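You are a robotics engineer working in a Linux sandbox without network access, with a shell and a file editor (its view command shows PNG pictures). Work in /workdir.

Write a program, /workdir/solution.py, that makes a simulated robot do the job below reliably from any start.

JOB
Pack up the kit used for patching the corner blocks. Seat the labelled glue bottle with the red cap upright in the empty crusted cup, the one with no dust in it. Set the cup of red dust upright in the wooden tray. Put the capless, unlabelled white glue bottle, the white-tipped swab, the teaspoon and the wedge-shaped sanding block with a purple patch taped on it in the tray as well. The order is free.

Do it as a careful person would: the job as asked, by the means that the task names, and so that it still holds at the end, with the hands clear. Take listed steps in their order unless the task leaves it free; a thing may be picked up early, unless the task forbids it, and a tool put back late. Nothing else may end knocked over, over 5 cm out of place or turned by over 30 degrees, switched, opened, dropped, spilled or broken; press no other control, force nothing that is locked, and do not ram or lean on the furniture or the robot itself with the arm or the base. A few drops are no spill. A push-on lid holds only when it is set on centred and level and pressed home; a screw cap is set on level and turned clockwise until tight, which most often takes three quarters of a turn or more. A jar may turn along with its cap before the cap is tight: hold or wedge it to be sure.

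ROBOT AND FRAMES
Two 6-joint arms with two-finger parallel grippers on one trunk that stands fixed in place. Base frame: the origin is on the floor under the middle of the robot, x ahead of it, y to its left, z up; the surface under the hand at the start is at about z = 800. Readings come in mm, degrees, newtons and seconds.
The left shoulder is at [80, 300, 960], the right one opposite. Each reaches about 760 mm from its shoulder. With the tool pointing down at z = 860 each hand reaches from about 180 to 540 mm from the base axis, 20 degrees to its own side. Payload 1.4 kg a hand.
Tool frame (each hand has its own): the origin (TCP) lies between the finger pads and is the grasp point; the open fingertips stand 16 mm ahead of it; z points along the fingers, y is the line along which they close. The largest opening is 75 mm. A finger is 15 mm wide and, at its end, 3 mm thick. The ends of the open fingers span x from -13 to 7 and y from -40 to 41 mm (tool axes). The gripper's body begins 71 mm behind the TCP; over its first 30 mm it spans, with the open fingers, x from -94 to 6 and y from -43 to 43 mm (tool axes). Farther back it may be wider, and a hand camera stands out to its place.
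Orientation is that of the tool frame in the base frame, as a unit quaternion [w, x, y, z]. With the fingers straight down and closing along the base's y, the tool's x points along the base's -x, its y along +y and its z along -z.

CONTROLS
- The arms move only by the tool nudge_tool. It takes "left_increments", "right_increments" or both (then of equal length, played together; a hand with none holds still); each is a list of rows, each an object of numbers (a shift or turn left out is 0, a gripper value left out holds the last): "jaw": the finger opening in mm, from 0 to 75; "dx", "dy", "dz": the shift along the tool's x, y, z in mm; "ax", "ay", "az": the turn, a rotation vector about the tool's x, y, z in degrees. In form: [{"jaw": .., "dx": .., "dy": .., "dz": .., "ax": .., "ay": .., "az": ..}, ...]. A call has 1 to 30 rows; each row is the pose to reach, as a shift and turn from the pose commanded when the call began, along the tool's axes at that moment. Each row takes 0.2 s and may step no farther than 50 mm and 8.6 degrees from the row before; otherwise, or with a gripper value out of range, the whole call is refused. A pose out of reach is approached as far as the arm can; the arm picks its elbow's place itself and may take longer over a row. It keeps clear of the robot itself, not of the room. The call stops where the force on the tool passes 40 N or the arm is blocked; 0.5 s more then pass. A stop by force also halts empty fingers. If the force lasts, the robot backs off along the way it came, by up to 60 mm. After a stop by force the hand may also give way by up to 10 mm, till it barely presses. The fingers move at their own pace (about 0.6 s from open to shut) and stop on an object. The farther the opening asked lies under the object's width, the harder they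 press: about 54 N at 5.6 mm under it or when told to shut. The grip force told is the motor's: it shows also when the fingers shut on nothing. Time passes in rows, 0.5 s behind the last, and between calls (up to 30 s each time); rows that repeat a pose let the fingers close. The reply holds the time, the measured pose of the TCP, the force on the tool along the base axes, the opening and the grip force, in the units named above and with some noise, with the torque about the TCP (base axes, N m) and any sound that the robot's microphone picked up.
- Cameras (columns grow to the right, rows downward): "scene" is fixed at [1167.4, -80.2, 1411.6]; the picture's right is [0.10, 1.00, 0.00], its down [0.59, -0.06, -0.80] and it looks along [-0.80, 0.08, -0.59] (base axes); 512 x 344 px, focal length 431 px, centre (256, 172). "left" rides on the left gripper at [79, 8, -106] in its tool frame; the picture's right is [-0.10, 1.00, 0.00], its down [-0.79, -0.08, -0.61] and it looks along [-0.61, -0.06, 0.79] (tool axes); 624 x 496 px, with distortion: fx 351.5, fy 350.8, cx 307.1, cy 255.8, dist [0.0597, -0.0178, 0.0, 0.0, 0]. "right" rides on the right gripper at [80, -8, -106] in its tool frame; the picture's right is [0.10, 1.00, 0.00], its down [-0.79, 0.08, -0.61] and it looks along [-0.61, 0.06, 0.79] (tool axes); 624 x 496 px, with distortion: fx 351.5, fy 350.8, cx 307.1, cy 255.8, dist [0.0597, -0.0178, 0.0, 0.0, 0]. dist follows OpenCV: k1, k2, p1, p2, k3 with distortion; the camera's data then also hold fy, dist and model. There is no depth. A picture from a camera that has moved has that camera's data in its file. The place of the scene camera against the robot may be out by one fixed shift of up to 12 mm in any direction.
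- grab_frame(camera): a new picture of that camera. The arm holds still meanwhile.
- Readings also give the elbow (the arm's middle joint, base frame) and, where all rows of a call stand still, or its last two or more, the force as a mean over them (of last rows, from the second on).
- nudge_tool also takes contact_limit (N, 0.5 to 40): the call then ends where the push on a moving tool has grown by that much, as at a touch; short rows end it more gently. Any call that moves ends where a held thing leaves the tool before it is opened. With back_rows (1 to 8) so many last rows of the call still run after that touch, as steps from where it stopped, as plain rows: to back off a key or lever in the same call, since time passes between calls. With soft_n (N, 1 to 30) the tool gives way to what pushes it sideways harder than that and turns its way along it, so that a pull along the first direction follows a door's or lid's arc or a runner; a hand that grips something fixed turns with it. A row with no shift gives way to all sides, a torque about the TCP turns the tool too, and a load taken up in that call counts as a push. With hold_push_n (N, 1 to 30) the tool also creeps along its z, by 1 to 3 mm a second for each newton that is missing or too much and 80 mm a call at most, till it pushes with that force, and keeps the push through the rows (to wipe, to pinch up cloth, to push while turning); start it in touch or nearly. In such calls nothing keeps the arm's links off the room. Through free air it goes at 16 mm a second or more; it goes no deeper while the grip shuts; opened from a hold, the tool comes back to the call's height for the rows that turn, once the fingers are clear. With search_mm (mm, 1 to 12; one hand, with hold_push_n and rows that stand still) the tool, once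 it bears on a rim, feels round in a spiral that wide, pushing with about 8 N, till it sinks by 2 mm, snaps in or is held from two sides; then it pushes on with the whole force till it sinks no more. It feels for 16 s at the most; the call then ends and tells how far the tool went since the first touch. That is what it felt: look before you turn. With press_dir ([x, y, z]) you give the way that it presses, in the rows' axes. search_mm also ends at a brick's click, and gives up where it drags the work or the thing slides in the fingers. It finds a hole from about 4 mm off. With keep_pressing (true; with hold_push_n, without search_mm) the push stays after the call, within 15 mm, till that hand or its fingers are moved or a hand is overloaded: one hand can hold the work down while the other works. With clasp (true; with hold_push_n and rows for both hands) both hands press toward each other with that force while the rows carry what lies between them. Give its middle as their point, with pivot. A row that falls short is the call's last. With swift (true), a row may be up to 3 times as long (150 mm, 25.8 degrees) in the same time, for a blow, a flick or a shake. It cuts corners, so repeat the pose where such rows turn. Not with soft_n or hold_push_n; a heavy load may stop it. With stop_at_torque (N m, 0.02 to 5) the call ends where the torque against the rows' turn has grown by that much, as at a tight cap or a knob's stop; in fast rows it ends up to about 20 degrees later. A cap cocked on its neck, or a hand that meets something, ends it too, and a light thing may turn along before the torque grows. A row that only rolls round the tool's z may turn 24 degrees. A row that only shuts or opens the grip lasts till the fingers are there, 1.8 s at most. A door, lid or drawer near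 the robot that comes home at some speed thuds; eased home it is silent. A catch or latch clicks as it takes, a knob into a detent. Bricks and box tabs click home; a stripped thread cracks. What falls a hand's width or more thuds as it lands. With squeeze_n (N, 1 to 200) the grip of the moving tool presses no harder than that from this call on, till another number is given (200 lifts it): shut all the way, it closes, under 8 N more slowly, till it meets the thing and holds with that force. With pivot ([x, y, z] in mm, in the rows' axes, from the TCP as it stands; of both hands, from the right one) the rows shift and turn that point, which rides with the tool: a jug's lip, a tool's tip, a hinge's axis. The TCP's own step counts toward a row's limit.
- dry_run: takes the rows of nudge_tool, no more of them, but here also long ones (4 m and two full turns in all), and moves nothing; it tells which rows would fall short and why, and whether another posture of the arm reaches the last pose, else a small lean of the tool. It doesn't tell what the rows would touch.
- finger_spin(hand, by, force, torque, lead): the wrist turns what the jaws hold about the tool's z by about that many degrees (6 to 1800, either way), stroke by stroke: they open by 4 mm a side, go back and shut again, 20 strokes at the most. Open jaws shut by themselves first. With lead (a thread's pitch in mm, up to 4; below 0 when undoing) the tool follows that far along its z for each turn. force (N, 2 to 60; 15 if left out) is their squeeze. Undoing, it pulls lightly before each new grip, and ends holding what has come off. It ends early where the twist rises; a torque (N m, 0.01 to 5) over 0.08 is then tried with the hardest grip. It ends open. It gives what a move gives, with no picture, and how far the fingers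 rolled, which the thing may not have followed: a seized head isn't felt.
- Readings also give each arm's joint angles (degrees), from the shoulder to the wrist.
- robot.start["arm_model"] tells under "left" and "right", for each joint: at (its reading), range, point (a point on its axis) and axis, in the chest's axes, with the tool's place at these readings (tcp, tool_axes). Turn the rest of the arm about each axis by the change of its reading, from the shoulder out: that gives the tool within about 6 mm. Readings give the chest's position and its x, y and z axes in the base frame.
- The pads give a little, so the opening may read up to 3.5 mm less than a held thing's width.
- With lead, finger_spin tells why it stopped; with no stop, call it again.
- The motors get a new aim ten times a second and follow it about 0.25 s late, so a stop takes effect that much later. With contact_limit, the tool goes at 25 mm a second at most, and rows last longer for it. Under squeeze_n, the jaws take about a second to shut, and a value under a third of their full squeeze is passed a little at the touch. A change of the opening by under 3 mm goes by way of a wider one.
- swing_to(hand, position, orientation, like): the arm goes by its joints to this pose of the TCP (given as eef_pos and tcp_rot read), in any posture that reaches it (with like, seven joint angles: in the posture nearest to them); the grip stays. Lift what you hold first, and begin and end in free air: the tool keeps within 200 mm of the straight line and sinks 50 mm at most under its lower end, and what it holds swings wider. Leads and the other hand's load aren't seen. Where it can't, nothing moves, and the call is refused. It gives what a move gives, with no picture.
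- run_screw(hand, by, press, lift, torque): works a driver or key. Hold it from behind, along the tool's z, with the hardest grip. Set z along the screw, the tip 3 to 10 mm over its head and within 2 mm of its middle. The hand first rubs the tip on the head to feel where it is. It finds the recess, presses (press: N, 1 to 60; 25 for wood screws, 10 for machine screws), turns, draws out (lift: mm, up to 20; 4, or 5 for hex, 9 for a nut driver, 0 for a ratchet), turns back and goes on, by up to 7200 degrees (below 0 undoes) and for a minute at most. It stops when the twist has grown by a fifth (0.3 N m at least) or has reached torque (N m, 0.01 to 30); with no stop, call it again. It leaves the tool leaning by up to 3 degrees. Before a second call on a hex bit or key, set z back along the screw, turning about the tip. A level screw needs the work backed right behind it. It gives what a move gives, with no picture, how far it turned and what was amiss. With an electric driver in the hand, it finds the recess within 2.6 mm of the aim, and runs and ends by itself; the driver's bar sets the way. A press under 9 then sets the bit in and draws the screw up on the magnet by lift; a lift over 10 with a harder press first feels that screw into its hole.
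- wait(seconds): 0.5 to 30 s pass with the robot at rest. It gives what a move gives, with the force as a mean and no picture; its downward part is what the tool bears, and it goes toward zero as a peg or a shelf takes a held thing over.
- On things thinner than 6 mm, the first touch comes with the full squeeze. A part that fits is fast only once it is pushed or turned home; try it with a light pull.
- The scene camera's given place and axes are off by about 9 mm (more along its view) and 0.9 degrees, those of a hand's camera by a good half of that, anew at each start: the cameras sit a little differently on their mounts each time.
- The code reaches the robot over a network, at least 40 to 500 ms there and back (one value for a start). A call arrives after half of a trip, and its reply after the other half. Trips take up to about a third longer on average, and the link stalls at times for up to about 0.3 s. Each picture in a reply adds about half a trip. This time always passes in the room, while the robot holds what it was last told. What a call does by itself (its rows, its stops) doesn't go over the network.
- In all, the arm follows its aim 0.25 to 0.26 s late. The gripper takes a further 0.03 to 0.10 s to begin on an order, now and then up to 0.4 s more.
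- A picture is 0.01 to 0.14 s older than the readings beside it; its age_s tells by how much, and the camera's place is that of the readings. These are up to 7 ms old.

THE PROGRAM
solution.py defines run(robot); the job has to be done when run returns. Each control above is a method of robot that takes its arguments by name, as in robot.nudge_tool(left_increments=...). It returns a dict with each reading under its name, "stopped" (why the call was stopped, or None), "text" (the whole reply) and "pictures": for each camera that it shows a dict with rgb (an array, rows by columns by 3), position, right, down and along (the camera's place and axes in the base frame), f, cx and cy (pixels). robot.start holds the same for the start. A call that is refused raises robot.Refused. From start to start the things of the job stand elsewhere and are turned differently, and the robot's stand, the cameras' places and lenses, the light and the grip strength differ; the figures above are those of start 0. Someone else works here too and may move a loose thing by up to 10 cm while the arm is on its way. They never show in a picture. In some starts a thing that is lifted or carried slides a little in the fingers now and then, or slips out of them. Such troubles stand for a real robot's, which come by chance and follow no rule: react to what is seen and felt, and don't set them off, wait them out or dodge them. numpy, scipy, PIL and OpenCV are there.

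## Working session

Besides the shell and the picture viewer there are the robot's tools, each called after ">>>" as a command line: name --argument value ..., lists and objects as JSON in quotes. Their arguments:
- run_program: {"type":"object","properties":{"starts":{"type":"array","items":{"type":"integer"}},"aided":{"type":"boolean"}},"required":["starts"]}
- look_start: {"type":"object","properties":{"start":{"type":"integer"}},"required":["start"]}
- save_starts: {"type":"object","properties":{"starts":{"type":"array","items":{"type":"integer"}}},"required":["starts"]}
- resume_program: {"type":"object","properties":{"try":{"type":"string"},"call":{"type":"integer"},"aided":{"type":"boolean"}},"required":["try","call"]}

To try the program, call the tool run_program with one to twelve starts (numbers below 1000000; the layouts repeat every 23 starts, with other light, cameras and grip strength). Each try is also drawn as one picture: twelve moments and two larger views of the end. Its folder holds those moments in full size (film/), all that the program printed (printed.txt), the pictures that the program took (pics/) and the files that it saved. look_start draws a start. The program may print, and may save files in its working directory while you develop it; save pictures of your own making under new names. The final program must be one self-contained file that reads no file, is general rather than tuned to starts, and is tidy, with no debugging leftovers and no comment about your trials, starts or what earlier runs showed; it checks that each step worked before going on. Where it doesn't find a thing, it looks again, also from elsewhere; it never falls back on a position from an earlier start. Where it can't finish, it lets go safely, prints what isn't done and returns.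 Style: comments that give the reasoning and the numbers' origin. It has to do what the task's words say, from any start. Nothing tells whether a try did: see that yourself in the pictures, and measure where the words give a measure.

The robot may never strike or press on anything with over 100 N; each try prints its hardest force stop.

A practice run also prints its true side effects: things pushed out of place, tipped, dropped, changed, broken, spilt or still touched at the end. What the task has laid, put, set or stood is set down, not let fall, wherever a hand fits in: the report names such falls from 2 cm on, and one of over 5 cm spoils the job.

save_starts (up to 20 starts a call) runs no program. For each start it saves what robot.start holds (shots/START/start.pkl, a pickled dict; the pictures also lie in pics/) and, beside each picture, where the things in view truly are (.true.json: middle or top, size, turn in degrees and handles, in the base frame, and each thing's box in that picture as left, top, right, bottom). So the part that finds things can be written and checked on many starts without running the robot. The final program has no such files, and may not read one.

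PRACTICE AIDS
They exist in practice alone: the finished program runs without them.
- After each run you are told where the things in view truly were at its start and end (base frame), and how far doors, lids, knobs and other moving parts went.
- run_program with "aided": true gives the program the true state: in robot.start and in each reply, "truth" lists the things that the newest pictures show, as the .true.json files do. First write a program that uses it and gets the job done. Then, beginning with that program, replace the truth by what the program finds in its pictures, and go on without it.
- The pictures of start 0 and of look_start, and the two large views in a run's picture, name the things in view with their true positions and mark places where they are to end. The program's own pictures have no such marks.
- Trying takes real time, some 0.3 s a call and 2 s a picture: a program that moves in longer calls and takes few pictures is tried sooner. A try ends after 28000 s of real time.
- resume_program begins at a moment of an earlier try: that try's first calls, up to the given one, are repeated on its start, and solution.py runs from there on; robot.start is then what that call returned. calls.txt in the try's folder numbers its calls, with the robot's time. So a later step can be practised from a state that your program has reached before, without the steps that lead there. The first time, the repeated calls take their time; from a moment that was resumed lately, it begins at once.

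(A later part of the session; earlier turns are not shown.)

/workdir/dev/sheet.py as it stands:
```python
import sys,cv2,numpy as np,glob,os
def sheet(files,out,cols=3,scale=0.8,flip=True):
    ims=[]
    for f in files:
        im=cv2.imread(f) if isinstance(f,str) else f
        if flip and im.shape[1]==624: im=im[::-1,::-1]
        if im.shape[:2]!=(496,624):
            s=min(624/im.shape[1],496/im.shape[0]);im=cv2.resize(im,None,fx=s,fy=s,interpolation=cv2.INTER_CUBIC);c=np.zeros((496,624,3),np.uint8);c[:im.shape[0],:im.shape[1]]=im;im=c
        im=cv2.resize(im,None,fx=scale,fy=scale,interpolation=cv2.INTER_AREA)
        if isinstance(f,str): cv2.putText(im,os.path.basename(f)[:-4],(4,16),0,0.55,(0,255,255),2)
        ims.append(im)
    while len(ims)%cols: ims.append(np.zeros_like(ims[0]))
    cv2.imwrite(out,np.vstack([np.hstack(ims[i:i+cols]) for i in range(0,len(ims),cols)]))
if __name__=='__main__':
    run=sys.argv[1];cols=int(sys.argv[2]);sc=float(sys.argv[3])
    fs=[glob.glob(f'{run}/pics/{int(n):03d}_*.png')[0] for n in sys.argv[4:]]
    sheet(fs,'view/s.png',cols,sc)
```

```bash
cd /workdir && cat src/d_plan.py
```

```text
# ---------------------------------------------------------------- planning
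# Plans are found by trying many at once and adding up what speaks against each. A cost of
# about 1 is a near miss or an awkward posture; from HOPELESS on something would touch.
HOPELESS = 9
# (least, best, most) for: the TCP's place along the thing and its height, how far the fingers
# lean along the thing (tilt), and the opening on the way in. Width is what the fingers close on;
# aside is the distance from the thing's axis (the cup is pinched by its wall); roll is how far
# it may be turned about its length when let go, since it then settles by itself.
GRIPS = {
    SWAB: dict(width=4, aside=0, roll=30, along=(-12, 0, 12), height=(0, 0, 0), tilt=(-15, 10, 45), opening=(20, 36, 36)),
    SPOON: dict(width=5, aside=0, roll=18, along=(-10, 4, 12), height=(2, 2, 2), tilt=(-15, 10, 45), opening=(20, 36, 36)),
    BLOCK: dict(width=31, aside=0, roll=6, along=(-5, 0, 5), height=(18, 21, 27), tilt=(-15, 20, 55), opening=(46, 60, 60)),
    BARE: dict(width=33, aside=0, roll=2, along=(0, 0, 0), height=(36, 42, 46), tilt=(25, 38, 55), opening=(48, 62, 62)),
    CAPPED: dict(width=12, aside=0, roll=2, along=(-2, 0, 0), height=(92, 92, 94), tilt=(10, 35, 64), opening=(32, 50, 50)),
    DUST: dict(width=3, aside=33.5, roll=2, along=(-8, -2, 2), height=(52, 54, 60), tilt=(10, 30, 64), opening=(16, 26, 26)),
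}
# Where each should go in the tray: (away from the robot, to its left, turn). The flat things
# lie along the near wall, where the right arm reaches best; the left arm fills the far side.
SLOTS = {SWAB: (-50, 0, 90), SPOON: (-27, 15, 90), BLOCK: (24, -50, -20), BARE: (50, -4, 0), DUST: (32, 52, 0)}


def hand_points(opening):
    """Points over the hand, and the radius that each stands for: fingers, body, camera, wrist."""
    z = np.array([16, 8, 0, -8, -20, -32, -45, -58])
    back, thick = (np.interp(-z, -FINGER[:, 0], FINGER[:, k]) for k in (1, 2))
    finger = np.vstack([vec(7, 0, z), vec(7, thick, z), vec(back, 0, z), vec(back, thick, z),
                        vec(back / 2, thick, z)[3:], vec(7, 43, -58)[None]])
    finger = finger + vec(0, np.asarray(opening)[..., None] / 2, 0)
    balls = np.array([(x, y, -78, 20) for x in (-76, -44, -12) for y in (-25, 0, 25)]
                     + [(84, 0, -110, 22), (55, 0, -115, 9), (30, 0, -115, 9)]
                     + [(-44, 0, z, 40) for z in (-135, -185, -235)])
    points = np.concatenate([finger, finger * (1, -1, 1), np.broadcast_to(balls[:, :3], finger.shape[:-2] + (len(balls), 3))], -2)
    return points, np.r_[np.zeros(2 * finger.shape[-2]), balls[:, 3]]


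def crowding(gaps, room):
    return ((room - gaps).clip(0) / room) ** 2 + 2 * (1 - gaps).clip(0)


def clash(things, points, radii=0.0, room=15):
    """Cost of bringing each set of points (... x n x 3) close to things (name -> pose)."""
    cost = np.zeros(points.shape[:-2])
    radii = np.broadcast_to(radii, points.shape[:-1])
    for name, pose in things.items():
        size = norm(SKINS[name][:, :2], axis=1).max() + room + 8
        near = np.hypot(points[..., 0] - pose[0, 3], points[..., 1] - pose[1, 3]) < size + radii
        near &= points[..., 2] - radii < pose[2, 3] + np.max(SOLIDS[name], axis=0)[2, 1] + room
        if near.any():
            gaps = np.full(near.shape, float(room))
            gaps[near] = gap(name, pose, points[near]) - radii[near]
            cost += crowding(gaps.min(-1), room)
    return cost


def strain(world, hand, tools):
    """Cost of poses at the end of the arm's reach (516 mm straight) or of a joint's range."""
    joints, span = world.joints_for(hand, tools)
    over = np.maximum(JOINT_LOW + 5 - joints, joints - JOINT_HIGH + 5)
    return (2 * (span - 513).clip(0) + 0.2 * ((span - 485).clip(0) / 25) ** 2
            + over.clip(0).sum(-1) + 0.05 * (((over + 20).clip(0) / 20) ** 2).sum(-1))


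def trouble(world, hand, tools, opening, name=None, grip=None):
    """Cost of hand poses: reach, and nearness to the bench and to all but the named thing, which
    rides along if there is a grip (the tool's pose in the thing's frame)."""
    others = world.standing(but=name)
    points, radii = hand_points(opening)
    points = apply(tools, points)
    over_bench = (points[..., 2] - radii)[..., radii > 0].min(-1) - BENCH - FLOORS[TRAY]
    cost = strain(world, hand, tools) + clash(others, points, radii) + crowding(over_bench, 12)
    if grip is not None:
        cost = cost + clash(others, apply(tools @ inv(grip), SKINS[name]), room=10)
    return cost


def optimise(cost, ranges, rounds=40, crowd=70):
    """Differential evolution. `ranges` maps names to (least, best, most); cost(values) judges many
    at once, and leaving the best value costs a little more. Gives the least cost and its values."""
    names = list(ranges)
    low, best, high = np.array([[r[0], np.nan if r[1] is None else r[1], r[2]] for r in ranges.values()], float).T

    def judge(x):
        return cost(dict(zip(names, x.T))) + np.nansum(((x - best) / (high - low + 1e-6)) ** 2, axis=1)

    x = rng.uniform(low, high, (12 * crowd, len(names)))
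    costs = judge(x)
    keep = np.argsort(costs)[:crowd]
    x, costs = x[keep], costs[keep]
    for _ in range(rounds):
        leaders = x[np.argsort(costs)[rng.integers(crowd // 5, size=crowd)]]
        tried = x + rng.uniform(0.4, 0.9, (crowd, 1)) * (leaders - x + rng.permutation(x) - rng.permutation(x))
        tried = np.where(rng.random(x.shape) < 0.7, tried, x).clip(low, high)
        new = judge(tried)
        x[new < costs], costs = tried[new < costs], np.minimum(new, costs)
    return costs.min(), dict(zip(names, x[costs.argmin()]))


def to_polar(hand, tool):
    """A pose as (azimuth, radius, height, heading from the azimuth, sideways lean, tilt) about the shoulder."""
    around = azimuth(hand, tool[:3, 3])
    angles = Rotation.from_matrix((spin(z=-around) @ tool @ spin(y=180))[:3, :3]).as_euler("ZXY", degrees=True)
    return np.r_[around, norm((tool[:3, 3] - shoulder(hand))[:2]), tool[2, 3], angles * (1, 1, -1)]


def from_polar(hand, polar):
    around, radius, height, heading, sideways, tilt = np.moveaxis(polar, -1, 0)
    return (frame(shoulder(hand) * (1, 1, 0), vec(0, 0, around)) @ frame(vec(radius, 0, height), vec(0, 0, heading))
            @ spin(x=sideways) @ spin(y=180 - tilt))


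def plan_travel(world, hand, goal, opening):
    """A way to a pose, by two points raised and drawn in as far as needed. Even steps in polar
    terms turn a carried thing only about the vertical. Gives the cost and the corner poses."""
    name = next((name for name, holder in world.holder.items() if holder == hand), None)
    grip = inv(world.pose(name)) @ world.pose(hand) if name else None
    start, end = to_polar(hand, world.pose(hand)), to_polar(hand, goal)

    def corners(v):
        first = start + vec(0, -v["in"], v["up"], 0, 0, 0) + 0.08 * (end - start)
        second = end + vec(0, -v["out"], v["down"], 0, 0, 0) - 0.08 * (end - start)
        return np.stack(np.broadcast_arrays(start, first, second, end), -2)

    weights = np.array([np.interp([0.5, 1, *np.linspace(1.1, 1.9, 9), 2, 2.5], range(4), row) for row in np.eye(4)]).T

    def cost(v):
        tools = from_polar(hand, weights @ corners(v))
        # Half a finger's breadth lower too, since the arm trails its aim when it goes fast.
        costs = trouble(world, hand, shift(z=-7) @ tools, opening, name, grip) + strain(world, hand, tools)
        return costs.max(-1) + costs.mean(-1)

    ranges = {"up": (0, 0, 130), "in": (0, 0, 150), "down": (0, 0, 130), "out": (0, 0, 150)}
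    least, values = optimise(cost, ranges, rounds=6, crowd=15)
    return least, from_polar(hand, corners(values))


def backed_off(tools, up, back):
    """A hand pose raised, and drawn back toward its own camera."""
    behind = unit(np.cross(tools[..., :3, 1], (0, 0, -1)))
    return frame(behind * np.asarray(back)[..., None] + vec(0, 0, up)) @ tools


def tray_frame(world):
    """The tray's floor, with x away from the robot and y along the tray to the robot's left."""
    pose = world.pose(TRAY) @ shift(z=FLOORS[TRAY])
    return pose @ spin(z=90 if pose[0, 1] > 0 else -90)


def grip_pose(world, hand, name, v):
    """The tool's pose in a thing's frame. Flat things are gripped with the fingertips on the bench."""
    pose, height = world.pose(name), v["height"]
    if name in ROUND:
        turn = azimuth(hand, pose[:3, 3]) - math.degrees(math.atan2(pose[1, 0], pose[0, 0])) + v["heading"]
    else:
        turn = 180 * (v["flip"] > 0)
    if name in (SWAB, SPOON):
        tilt = np.radians(v["tilt"])
        height = height + 16 * np.cos(tilt) + np.maximum(7 * np.sin(tilt), -5 * np.sin(tilt))
        along = v["along"] * np.cos(np.radians(turn)) - 10 * np.sin(tilt)
    else:
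        along = v["along"]
    return spin(z=turn) @ pointing(vec(along, np.sign(v["flip"]) * GRIPS[name]["aside"], height), 0, v["tilt"])


def rest_ranges(name):
    """What is free in setting a thing down."""
    roll = GRIPS[name]["roll"]
    ranges = {"roll": (-roll, 0, roll), "pitch": (-4, 0, 4), "turn": (-90, None, 90), "over": (-1, None, 1),
              "rise": (45, 70, 90), "retreat": (0, 15, 60)}
    if name == CAPPED:
        return dict(ranges, u=(-14, 0, 14), v=(-14, 0, 14))
    return dict(ranges, u=(-60, SLOTS[name][0], 60), v=(-80, SLOTS[name][1], 80))


def rest_pose(world, hand, name, grip, v):
    """The thing's pose when it is let go."""
    box = shift(*world.pose(CUP)[:3, 3] + (0, 0, FLOORS[CUP])) if name == CAPPED else tray_frame(world)
    place = box @ shift(v["u"], v["v"])
    if name in ROUND:
        heading = np.degrees(np.arctan2(-grip[..., 0, 1], grip[..., 1, 1]))
        upright = frame(place[..., :3, 3], vec(0, 0, azimuth(hand, place[..., :3, 3]) + v["turn"]))
        pose = upright @ spin(v["roll"], v["pitch"]) @ spin(z=-heading)
    else:
        free = 1 if name == BLOCK else 0.15
        pose = place @ spin(z=SLOTS[name][2] + free * v["turn"] + 180 * (v["over"] > 0)) @ spin(v["roll"], v["pitch"])
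    # Leaning, it meets the floor with an edge.
    lowest = apply(pose, np.vstack([part.corners for part in PARTS[name]]))[..., 2].min(-1)
    return shift(z=box[2, 3] - lowest) @ pose


def release_opening(name):
    return GRIPS[name]["width"] + 11


def rest_cost(world, hand, name, grip, v):
    pose = rest_pose(world, hand, name, grip, v)
    tool = pose @ grip
    tools = np.stack([backed_off(tool, share * v["rise"], share * v["retreat"]) for share in (0, 0.3, 1)]
                     + [shift(z=v["rise"]) @ tool])
    cost = trouble(world, hand, tools, release_opening(name), name).sum(0)
    skin = apply(pose, SKINS[name])
    cost += 2 * clash(world.standing(but=name), skin, room=10)
    if name != CAPPED:
        tray = tray_frame(world)
        cost += (abs(apply(inv(tray), skin)[..., :2]) - (76, 96)).max((-1, -2)).clip(0)
        waiting = {other: tray @ frame((u, w, 0), (0, 0, turn)) for other, (u, w, turn) in SLOTS.items() if other != name
                   and not (other in world.anchor and world.within(TRAY, world.pose(other)[None, :3, 3])[0])}
        cost += 0.2 * clash(waiting, skin, room=8) + ((v["u"] - SLOTS[name][0]) ** 2 + (v["v"] - SLOTS[name][1]) ** 2) / 45 ** 2
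    return cost


def plan_rest(world, hand, name):
    """Where to set down the held thing. Gives the cost, the hand's pose there and the plan's values."""
    grip = inv(world.pose(name)) @ world.pose(hand)
    least, values = optimise(lambda v: rest_cost(world, hand, name, grip, v), rest_ranges(name), rounds=30, crowd=50)
    return least, rest_pose(world, hand, name, grip, values), values


def plan_pick(world, hand, name):
    """A grip that suits both the thing's present place and its goal. Gives the cost and the values."""
    pose, spec = world.pose(name), GRIPS[name]

    def cost(v):
        grip = grip_pose(world, hand, name, v)
        tool = pose @ grip
        tools = np.stack([backed_off(tool, share * v["up"], share * v["back"]) for share in (0, 0.25, 0.55, 1)])
        points, radii = hand_points(v["opening"])
        own = clash({name: pose}, apply(tools, points), radii, room=7)
        return ((trouble(world, hand, tools, v["opening"], name, grip) + own).sum(0)
                + rest_cost(world, hand, name, grip, v))

    ranges = {key: spec[key] for key in ("along", "height", "tilt", "opening")}
    ranges.update(rest_ranges(name), heading=(-80, 0, 80), flip=(-1, None, 1), up=(50, 70, 90), back=(0, 25, 70))
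    return optimise(cost, ranges)
```

```bash
cd /workdir && cat src/e_job.py; cat dev/dbg.py; cat dev/show.py; cat dev/u.py
```

```text
# ---------------------------------------------------------------- moving
FRICTION = np.array([0.2, 0.7, 0.5, 0.37, 0.35, 0.37])  # degrees by which each joint trails its aim
OPEN = 75


class Setback(Exception):
    """A step did not work out; the job looks again and tries anew."""


class Arm:
    """Moves one hand to true poses. Rows count from the commanded pose, so that is kept here."""

    def __init__(self, robot, world, hand):
        self.robot, self.world, self.hand = robot, world, hand
        self.aim = world.joints[hand].copy()

    def send(self, aims, jaw=None, **options):
        """Play joint aims, one to a row."""
        for first in range(0, len(aims), 30):
            batch = aims[first:first + 30]
            steps = to_six(inv(forward(self.hand, self.aim)) @ forward(self.hand, batch))
            rows = [dict(zip(("dx", "dy", "dz", "ax", "ay", "az"), step.tolist())) for step in steps]
            if jaw is not None:
                rows = [dict(row, jaw=float(jaw)) for row in rows]
            reply = self.robot.nudge_tool(**{self.hand + "_increments": rows}, **options)
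            self.world.read(reply)
            self.aim = batch[-1].copy()
            if reply["stopped"] or abs(self.aim - self.world.joints[self.hand]).max() > 6:
                self.aim = self.world.joints[self.hand].copy()
                raise Setback(f"the {self.hand} arm was stopped: {reply['stopped'] or 'it fell short'}")

    def glide(self, corners, pace=25, jaw=None):
        """Go through poses at up to `pace` mm a row, easing in and out."""
        hand, world = self.hand, self.world
        polar = np.array([to_polar(hand, pose) for pose in [world.pose(hand), *corners]])
        shares = np.linspace(0, len(corners), 40 * len(corners) + 1)
        fine = np.column_stack([np.interp(shares, range(len(polar)), column) for column in polar.T])
        poses = from_polar(hand, fine)
        distance, angle = apart(poses[:-1], poses[1:])
        rows = np.r_[0, np.cumsum(np.maximum(distance / pace, angle / 5) + 1e-6)]
        time = np.linspace(0, 1, int(1.3 * rows[-1]) + 3)[1:]
        at = rows[-1] * (time - 0.3 * np.sin(2 * np.pi * time) / (2 * np.pi))
        joints = world.joints_for(hand, from_polar(hand, np.column_stack([np.interp(at, rows, c) for c in fine.T])))[0]
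        # Each joint is aimed ahead by its friction, in the direction in which it is moving.
        lead, last, aims = self.aim - world.joints[hand], world.joints[hand], []
        for wanted in joints:
            lead, last = np.clip(lead + 4 * (wanted - last), -FRICTION, FRICTION), wanted
            aims.append(wanted + lead)
        self.send(self.reachable(np.array(aims)), jaw)

    @staticmethod
    def reachable(aims):
        low = JOINT_LOW + 1.0
        low[2] = ELBOW_STRAIGHT + 6
        return aims.clip(low, JOINT_HIGH - 1)

    def settle(self, pose, within=1.2, tries=3):
        """Push on the joints that have stuck short of a pose, until the fingertips are there."""
        for _ in range(tries):
            if apart(self.world.pose(self.hand), pose)[0] < within:
                break
            wanted, now = self.world.joints_for(self.hand, pose)[0], self.world.joints[self.hand]
            way = np.sign(wanted - now)
            lead = way * np.maximum(FRICTION, way * (self.aim - now)).clip(0, 2)
            aim = np.where(abs(wanted - now) > 0.07, wanted + lead, self.aim)
            self.send(self.reachable(np.array([(self.aim + aim) / 2, aim])))

    def travel(self, goal, jaw=None):
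        """Go to a pose by a way that is clear of everything known."""
        opening = max(self.world.opening[self.hand], jaw or 0)
        _, corners = plan_travel(self.world, self.hand, goal, opening)
        self.glide(corners[1:], 22 if self.hand in self.world.holder.values() else 30, jaw)

    def grip(self, jaw, squeeze=200):
        self.send(np.array([self.aim] * 2), jaw, squeeze_n=squeeze)
        return self.world.opening[self.hand]


# ---------------------------------------------------------------- the job
# The flat things go in first, while there is room for the fingers beside them.
ORDER = (SWAB, SPOON, CAPPED, BLOCK, BARE, DUST)
SQUEEZE = {SWAB: 20, SPOON: 25, CAPPED: 20, BLOCK: 20, BARE: 15, DUST: 30}  # N


class Job:
    def __init__(self, robot):
        self.world = World(robot)
        self.arms = {hand: Arm(robot, self.world, hand) for hand in SIDE}
        self.parked = set()

    def park(self, hand):
        """Out to the side and high: clear of the things, the other arm and the scene camera's view."""
        if hand not in self.parked:
            self.arms[hand].travel(from_polar(hand, np.array([65 * SIDE[hand], 270, 1030, 0, 0, 10])), OPEN)
            self.parked.add(hand)

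    def take(self, hand):
        """Give one arm the bench to itself."""
        self.park(next(other for other in SIDE if other != hand))
        self.parked.discard(hand)
        return self.arms[hand]

    def view(self, hand, point, swing=0):
        """Look at a place from well above the tallest thing, with the place between the fingers."""
        heading = azimuth(hand, point) + swing
        tool = pointing((*point[:2], 990), heading, 15) @ np.eye(4)
        polar = to_polar(hand, backed_off(tool, 0, 110))
        polar[1] = np.clip(polar[1], 240, 440)
        self.take(hand).travel(from_polar(hand, polar), OPEN)
        return self.world.look(hand)

    def survey(self):
        world = self.world
        for hand, arm in self.arms.items():  # the hands start lower than the bottles' tops
            arm.glide([shift(z=90) @ world.pose(hand)])
        for hand in SIDE:
            self.park(hand)
        world.look("scene")

    def sees(self, hand, name):
        return self.world.look(hand).get(name, 0) > FOUND

    def find(self, hand, name):
        """Look at a thing; if it isn't there, look all over, from other places."""
        world = self.world
        if name in world.anchor and self.view(hand, world.pose(name)[:3, 3]).get(name, 0) > FOUND:
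            return
        raise Setback(f"the {name} was not found")

    def pick(self, hand, name):
        world, arm = self.world, self.take(hand)
        for _ in range(4):
            cost, plan = plan_pick(world, hand, name)
            if cost > HOPELESS:
                raise Setback(f"no safe grip on the {name}")
            planned = world.pose(name)

            def tool(share):
                pose = world.pose(name) @ grip_pose(world, hand, name, plan)
                return backed_off(pose, share * plan["up"], share * plan["back"])

            def still_there():
                if not self.sees(hand, name):
                    return False
                distance, angle = apart(planned, world.pose(name))
                return distance < 15 and (angle < 10 or name in ROUND)

            arm.travel(tool(1), OPEN)
            if not still_there():
                continue
            arm.grip(plan["opening"])
            arm.glide([tool(0.7), tool(0.35)], 12)
            if not still_there():
                arm.glide([backed_off(world.pose(hand), 0.65 * plan["up"], 0.65 * plan["back"])], 12)
                continue
            arm.glide([tool(0.15), tool(0)], 8)
            arm.settle(tool(0))
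            world.look(hand)
            arm.grip(0, SQUEEZE[name])
            lifted, stood = [tool(0.25), tool(1)], world.pose(name)
            world.hold(name, hand, grip_pose(world, hand, name, plan))
            arm.glide(lifted, 10)
            if self.holds(hand, name):
                return
            arm.grip(OPEN)
            world.stand(name, stood, 5)
        raise Setback(f"the {name} could not be picked up")

    def holds(self, hand, name):
        seen = self.sees(hand, name)
        return self.world.opening[hand] > max(GRIPS[name]["width"] - 5, 0.3) or seen

    def put(self, hand, name):
        world, arm = self.world, self.arms[hand]

        def tool():
            grip = inv(world.pose(name)) @ world.pose(hand)
            return rest_pose(world, hand, name, grip, plan) @ grip

        for _ in range(2):
            cost, _, plan = plan_rest(world, hand, name)
            arm.travel(shift(z=plan["rise"]) @ tool())
            if not self.holds(hand, name):
                world.forget(name)
                raise Setback(f"the {name} slipped out of the fingers")
            grip = inv(world.pose(name)) @ world.pose(hand)
            if rest_cost(world, hand, name, grip, plan) < cost + 1:
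                break
        arm.glide([shift(z=plan["rise"] - 10) @ tool(), shift(z=12) @ tool()], 10)
        world.look(hand)
        arm.settle(shift(z=10) @ tool(), 2)
        arm.glide([shift(z=-3) @ tool()], 4)
        world.look(hand)
        rests = world.pose(name)
        arm.grip(release_opening(name))
        world.stand(name, rests, 4)
        here = world.pose(hand)
        arm.glide([backed_off(here, share * plan["rise"], share * plan["retreat"]) for share in (0.3, 1)], 10)
        arm.grip(OPEN)
        world.look(hand)

    def fetch(self, name):
        hand = "right" if name in (SWAB, SPOON, CAPPED) else "left"
        self.find(hand, name)
        self.pick(hand, name)
        self.put(hand, name)


def run(robot):
    job = Job(robot)
    job.survey()
    for name in ORDER:
        try:
            job.fetch(name)
        except Setback as setback:
            print(setback)
    for hand in SIDE:
        job.park(hand)
    job.world.look("scene")
# ---- development wrapper (not part of the final program)
import pickle, time, traceback
np.set_printoptions(suppress=True, linewidth=200, precision=1)
_LOG, _TXT, _S = [], [], {'n': 0, 'truth': {}, 'view': None, 'clock': 0}
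_AB = {TRAY: 'T', CUP: 'C', DUST: 'D', CAPPED: 'L', BARE: 'B', BLOCK: 'K', SWAB: 'W', SPOON: 'S'}
_NM = {'wooden tray': TRAY, 'bottle cup': CUP, 'red dust cup': DUST, 'labelled thin-glue bottle': CAPPED, 'bare thin-glue bottle': BARE, 'taped sanding block': BLOCK, 'glue swab': SWAB, 'teaspoon': SPOON}
def _note(*a): _TXT.append('%3d ' % _S['n'] + ' '.join(str(x) for x in a))
class _Proxy:
    def __init__(s, robot):
        s.r = robot; s.Refused = robot.Refused; s.start = s.clean('start', {}, robot.start)
    def clean(s, name, k, r):
        r = dict(r); l = dict(r); l['pictures'] = {c: {a: b for a, b in p.items() if a != 'rgb'} for c, p in r.get('pictures', {}).items()}
        _LOG.append((name, k, l)); tr = r.pop('truth', None)
        if name in ('grab_frame', 'start'): _S['truth'] = {_NM[t['name']]: t for t in tr or [] if t['name'] in _NM and 'centre' in t and 'size' in t}
        if name == 'grab_frame': _S['rgb'] = r['pictures'][k['camera']]['rgb']
        extra = [x for x in r.get('text', '').split('\n') if not x.startswith(('clock', 'left', 'right', 'chest')) and name == 'nudge_tool']
        if extra or r.get('stopped'): _note('   !!', r.get('stopped'), ' / '.join(extra)[:300])
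        _S['last'] = r if 'clock' in r else _S.get('last'); return r
    def __getattr__(s, name):
        def f(**k):
            _S['n'] += 1; return s.clean(name, k, getattr(s.r, name)(**k))
        return f
def _wrap(owner, name, after):
    f = getattr(owner, name) if owner else globals()[name]
    def g(*a, **k):
        r = f(*a, **k); after(r, *a, **k); return r
    setattr(owner, name, g) if owner else globals().__setitem__(name, g)
def _aim(r, w, view, cam):
    if _S['view'] is not view: _S['view'] = view; _S['pre'] = view.pose.copy()
def _look(sc, w, cam, *a, **k):
    v = _S['view']; d = to_six(inv(_S['pre']) @ w.camera(cam)); out = []
    for n, s in sc.items():
        t = _S['truth'].get(n); e = ''
        if t and n in w.anchor:
            c = apply(w.pose(n), [[0, 0, {TRAY: 25, CUP: 31, DUST: 32, CAPPED: 52, BARE: 52, BLOCK: 18, SWAB: 4, SPOON: 7}[n]]])[0]; e = '/%.0f' % norm(c - t['centre'])
            if n in w.holder: e += '(dz%.0f tilt %.0f vs %s)' % (c[2] - t['centre'][2], lean(w.pose(n)), t['tilt'])
        out.append('%s%s%.2f%s' % (_AB[n], '*' * (n in w.holder), s, e))
    _note('look', cam[0], 'corr %.1f %.1f' % (norm(d[:3]), norm(d[3:])), ' '.join(out))
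    im = _S['rgb'][:, :, ::-1].copy(); w.aim(v, cam)
    for n in w.anchor:
        o = Outline(v, n, w.pose(n), spacing=5)
        for u in v.pixels(o.points, w.pose(n)): cv2.circle(im, (int(u[0] * 16), int(u[1] * 16)), 14, (0, 255, 0) if sc.get(n, 0) > FOUND else (0, 0, 255), -1, cv2.LINE_AA, 4)
    cv2.imwrite('o%03d.jpg' % _S['n'], im, [cv2.IMWRITE_JPEG_QUALITY, 85])
def _moved(tag):
    def f(r, arm, goal, *a, **k):
        g = goal[-1] if tag == 'glide' else goal; p = arm.world.pose(arm.hand); L = _S['last']
        _note(' ', tag, arm.hand[0], g[:3, 3].round(), 'err', p[:3, 3] - g[:3, 3], 'lag', (arm.aim - arm.world.joints[arm.hand]), 'Fz', L[arm.hand + '_force'][2], 'op', L[arm.hand + '_opening'])
    return f
def _fmt(v): return ' '.join('%s=%.0f' % (k, x) for k, x in v.items())
_wrap(World, 'aim', _aim); _wrap(World, 'look', _look); _wrap(Arm, 'glide', _moved('glide')); _wrap(Arm, 'settle', _moved('settle'))
_wrap(Arm, 'grip', lambda r, arm, jaw, *a, **k: _note('  grip', round(jaw), '->', r, _S['last'][arm.hand + '_grip_force']))
_wrap(None, 'plan_pick', lambda r, w, h, n, *a, **k: _note('PICK', h[0], n, '%.1f' % r[0], _fmt(r[1])))
_wrap(None, 'plan_rest', lambda r, w, h, n, *a, **k: _note('REST', h[0], n, '%.1f' % r[0], _fmt(r[-1])))
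_wrap(None, 'plan_travel', lambda r, *a, **k: r[0] > 3 and _note('  travel cost %.1f' % r[0]))
_wrap(World, 'stand', lambda r, w, n, *a, **k: _note('  stand', n, w.pose(n)[:3, 3].round()))
_run, _print = run, print
def print(*a): _note('PRINT', *a); _print(*a)
def run(robot):
    t = time.process_time()
    try: _run(_Proxy(robot))
    except Exception: _note(traceback.format_exc()); _print(traceback.format_exc()[-600:])
    _note('cpu', round(time.process_time() - t), 'clock', _S['last']['clock'])
    open('notes.txt', 'w').write('\n'.join(_TXT) + '\n'); pickle.dump(_LOG, open('log.pkl', 'wb'))
import sys,glob,os,cv2
sys.path.insert(0,'/workdir/dev')
from sheet import sheet
# show.py RUN cols scale n n n ...   (n: overlay of that call; rN: raw picture)
run=sys.argv[1];run=run if os.path.isdir(run) else glob.glob(f'/workdir/runs/{run}*')[0]
fs=[]
for n in sys.argv[4:]:
    f=glob.glob(f'{run}/o{int(n):03d}.jpg') if n[0]!='r' else []
    fs.append((f or glob.glob(f'{run}/pics/{int(n.lstrip("r"))+1:03d}_*.png'))[0])
sheet(fs,'/workdir/view/s.png',int(sys.argv[2]),float(sys.argv[3]))
import sys,os; sys.path.insert(0,'/workdir/dev'); os.environ['OMP_NUM_THREADS']=os.environ['OPENBLAS_NUM_THREADS']='1'
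import pickle,glob,json,time,cv2,numpy as np
cv2.setNumThreads(1)
np.set_printoptions(suppress=True,linewidth=200,precision=2)
from sol import *
import sol
NAMES={'wooden tray':TRAY,'bottle cup':CUP,'red dust cup':DUST,'labelled thin-glue bottle':CAPPED,'bare thin-glue bottle':BARE,'taped sanding block':BLOCK,'glue swab':SWAB,'teaspoon':SPOON}
OLD={'tray':TRAY,'empty cup':CUP,'dust cup':DUST,'capped bottle':CAPPED,'bare bottle':BARE,'block':BLOCK,'swab':SWAB,'spoon':SPOON}
def fits(pattern):
    for f in sorted(glob.glob(pattern),key=lambda s:(len(s),s)):
        things,res=pickle.load(open(f,'rb'));things={OLD[k]:v for k,v in things.items()}
        for r in res:
            p=dict(r['p']);p['rgb']=cv2.imread(r['f'].replace('../',''))[:,:,::-1].copy()
            yield things,r,p
def bench_points(things):
    t=things[TRAY][:3,3];return grid(np.arange(-90,200,12)+t[0],np.arange(-450,330,15)+t[1],[800])
def draw(view,rgb,things,scale=1,col=(0,255,0),im=None,parts=None):
    if im is None: im=cv2.resize(rgb[:,:,::-1].copy(),None,fx=scale,fy=scale,interpolation=cv2.INTER_CUBIC)
    for n,T in things.items():
        o=Outline(view,n,T,parts,spacing=4)
        for u in (view.pixels(o.points,T)+.5)*scale-.5: cv2.circle(im,(int(u[0]*16),int(u[1]*16)),12,col,-1,cv2.LINE_AA,4)
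    return im
```

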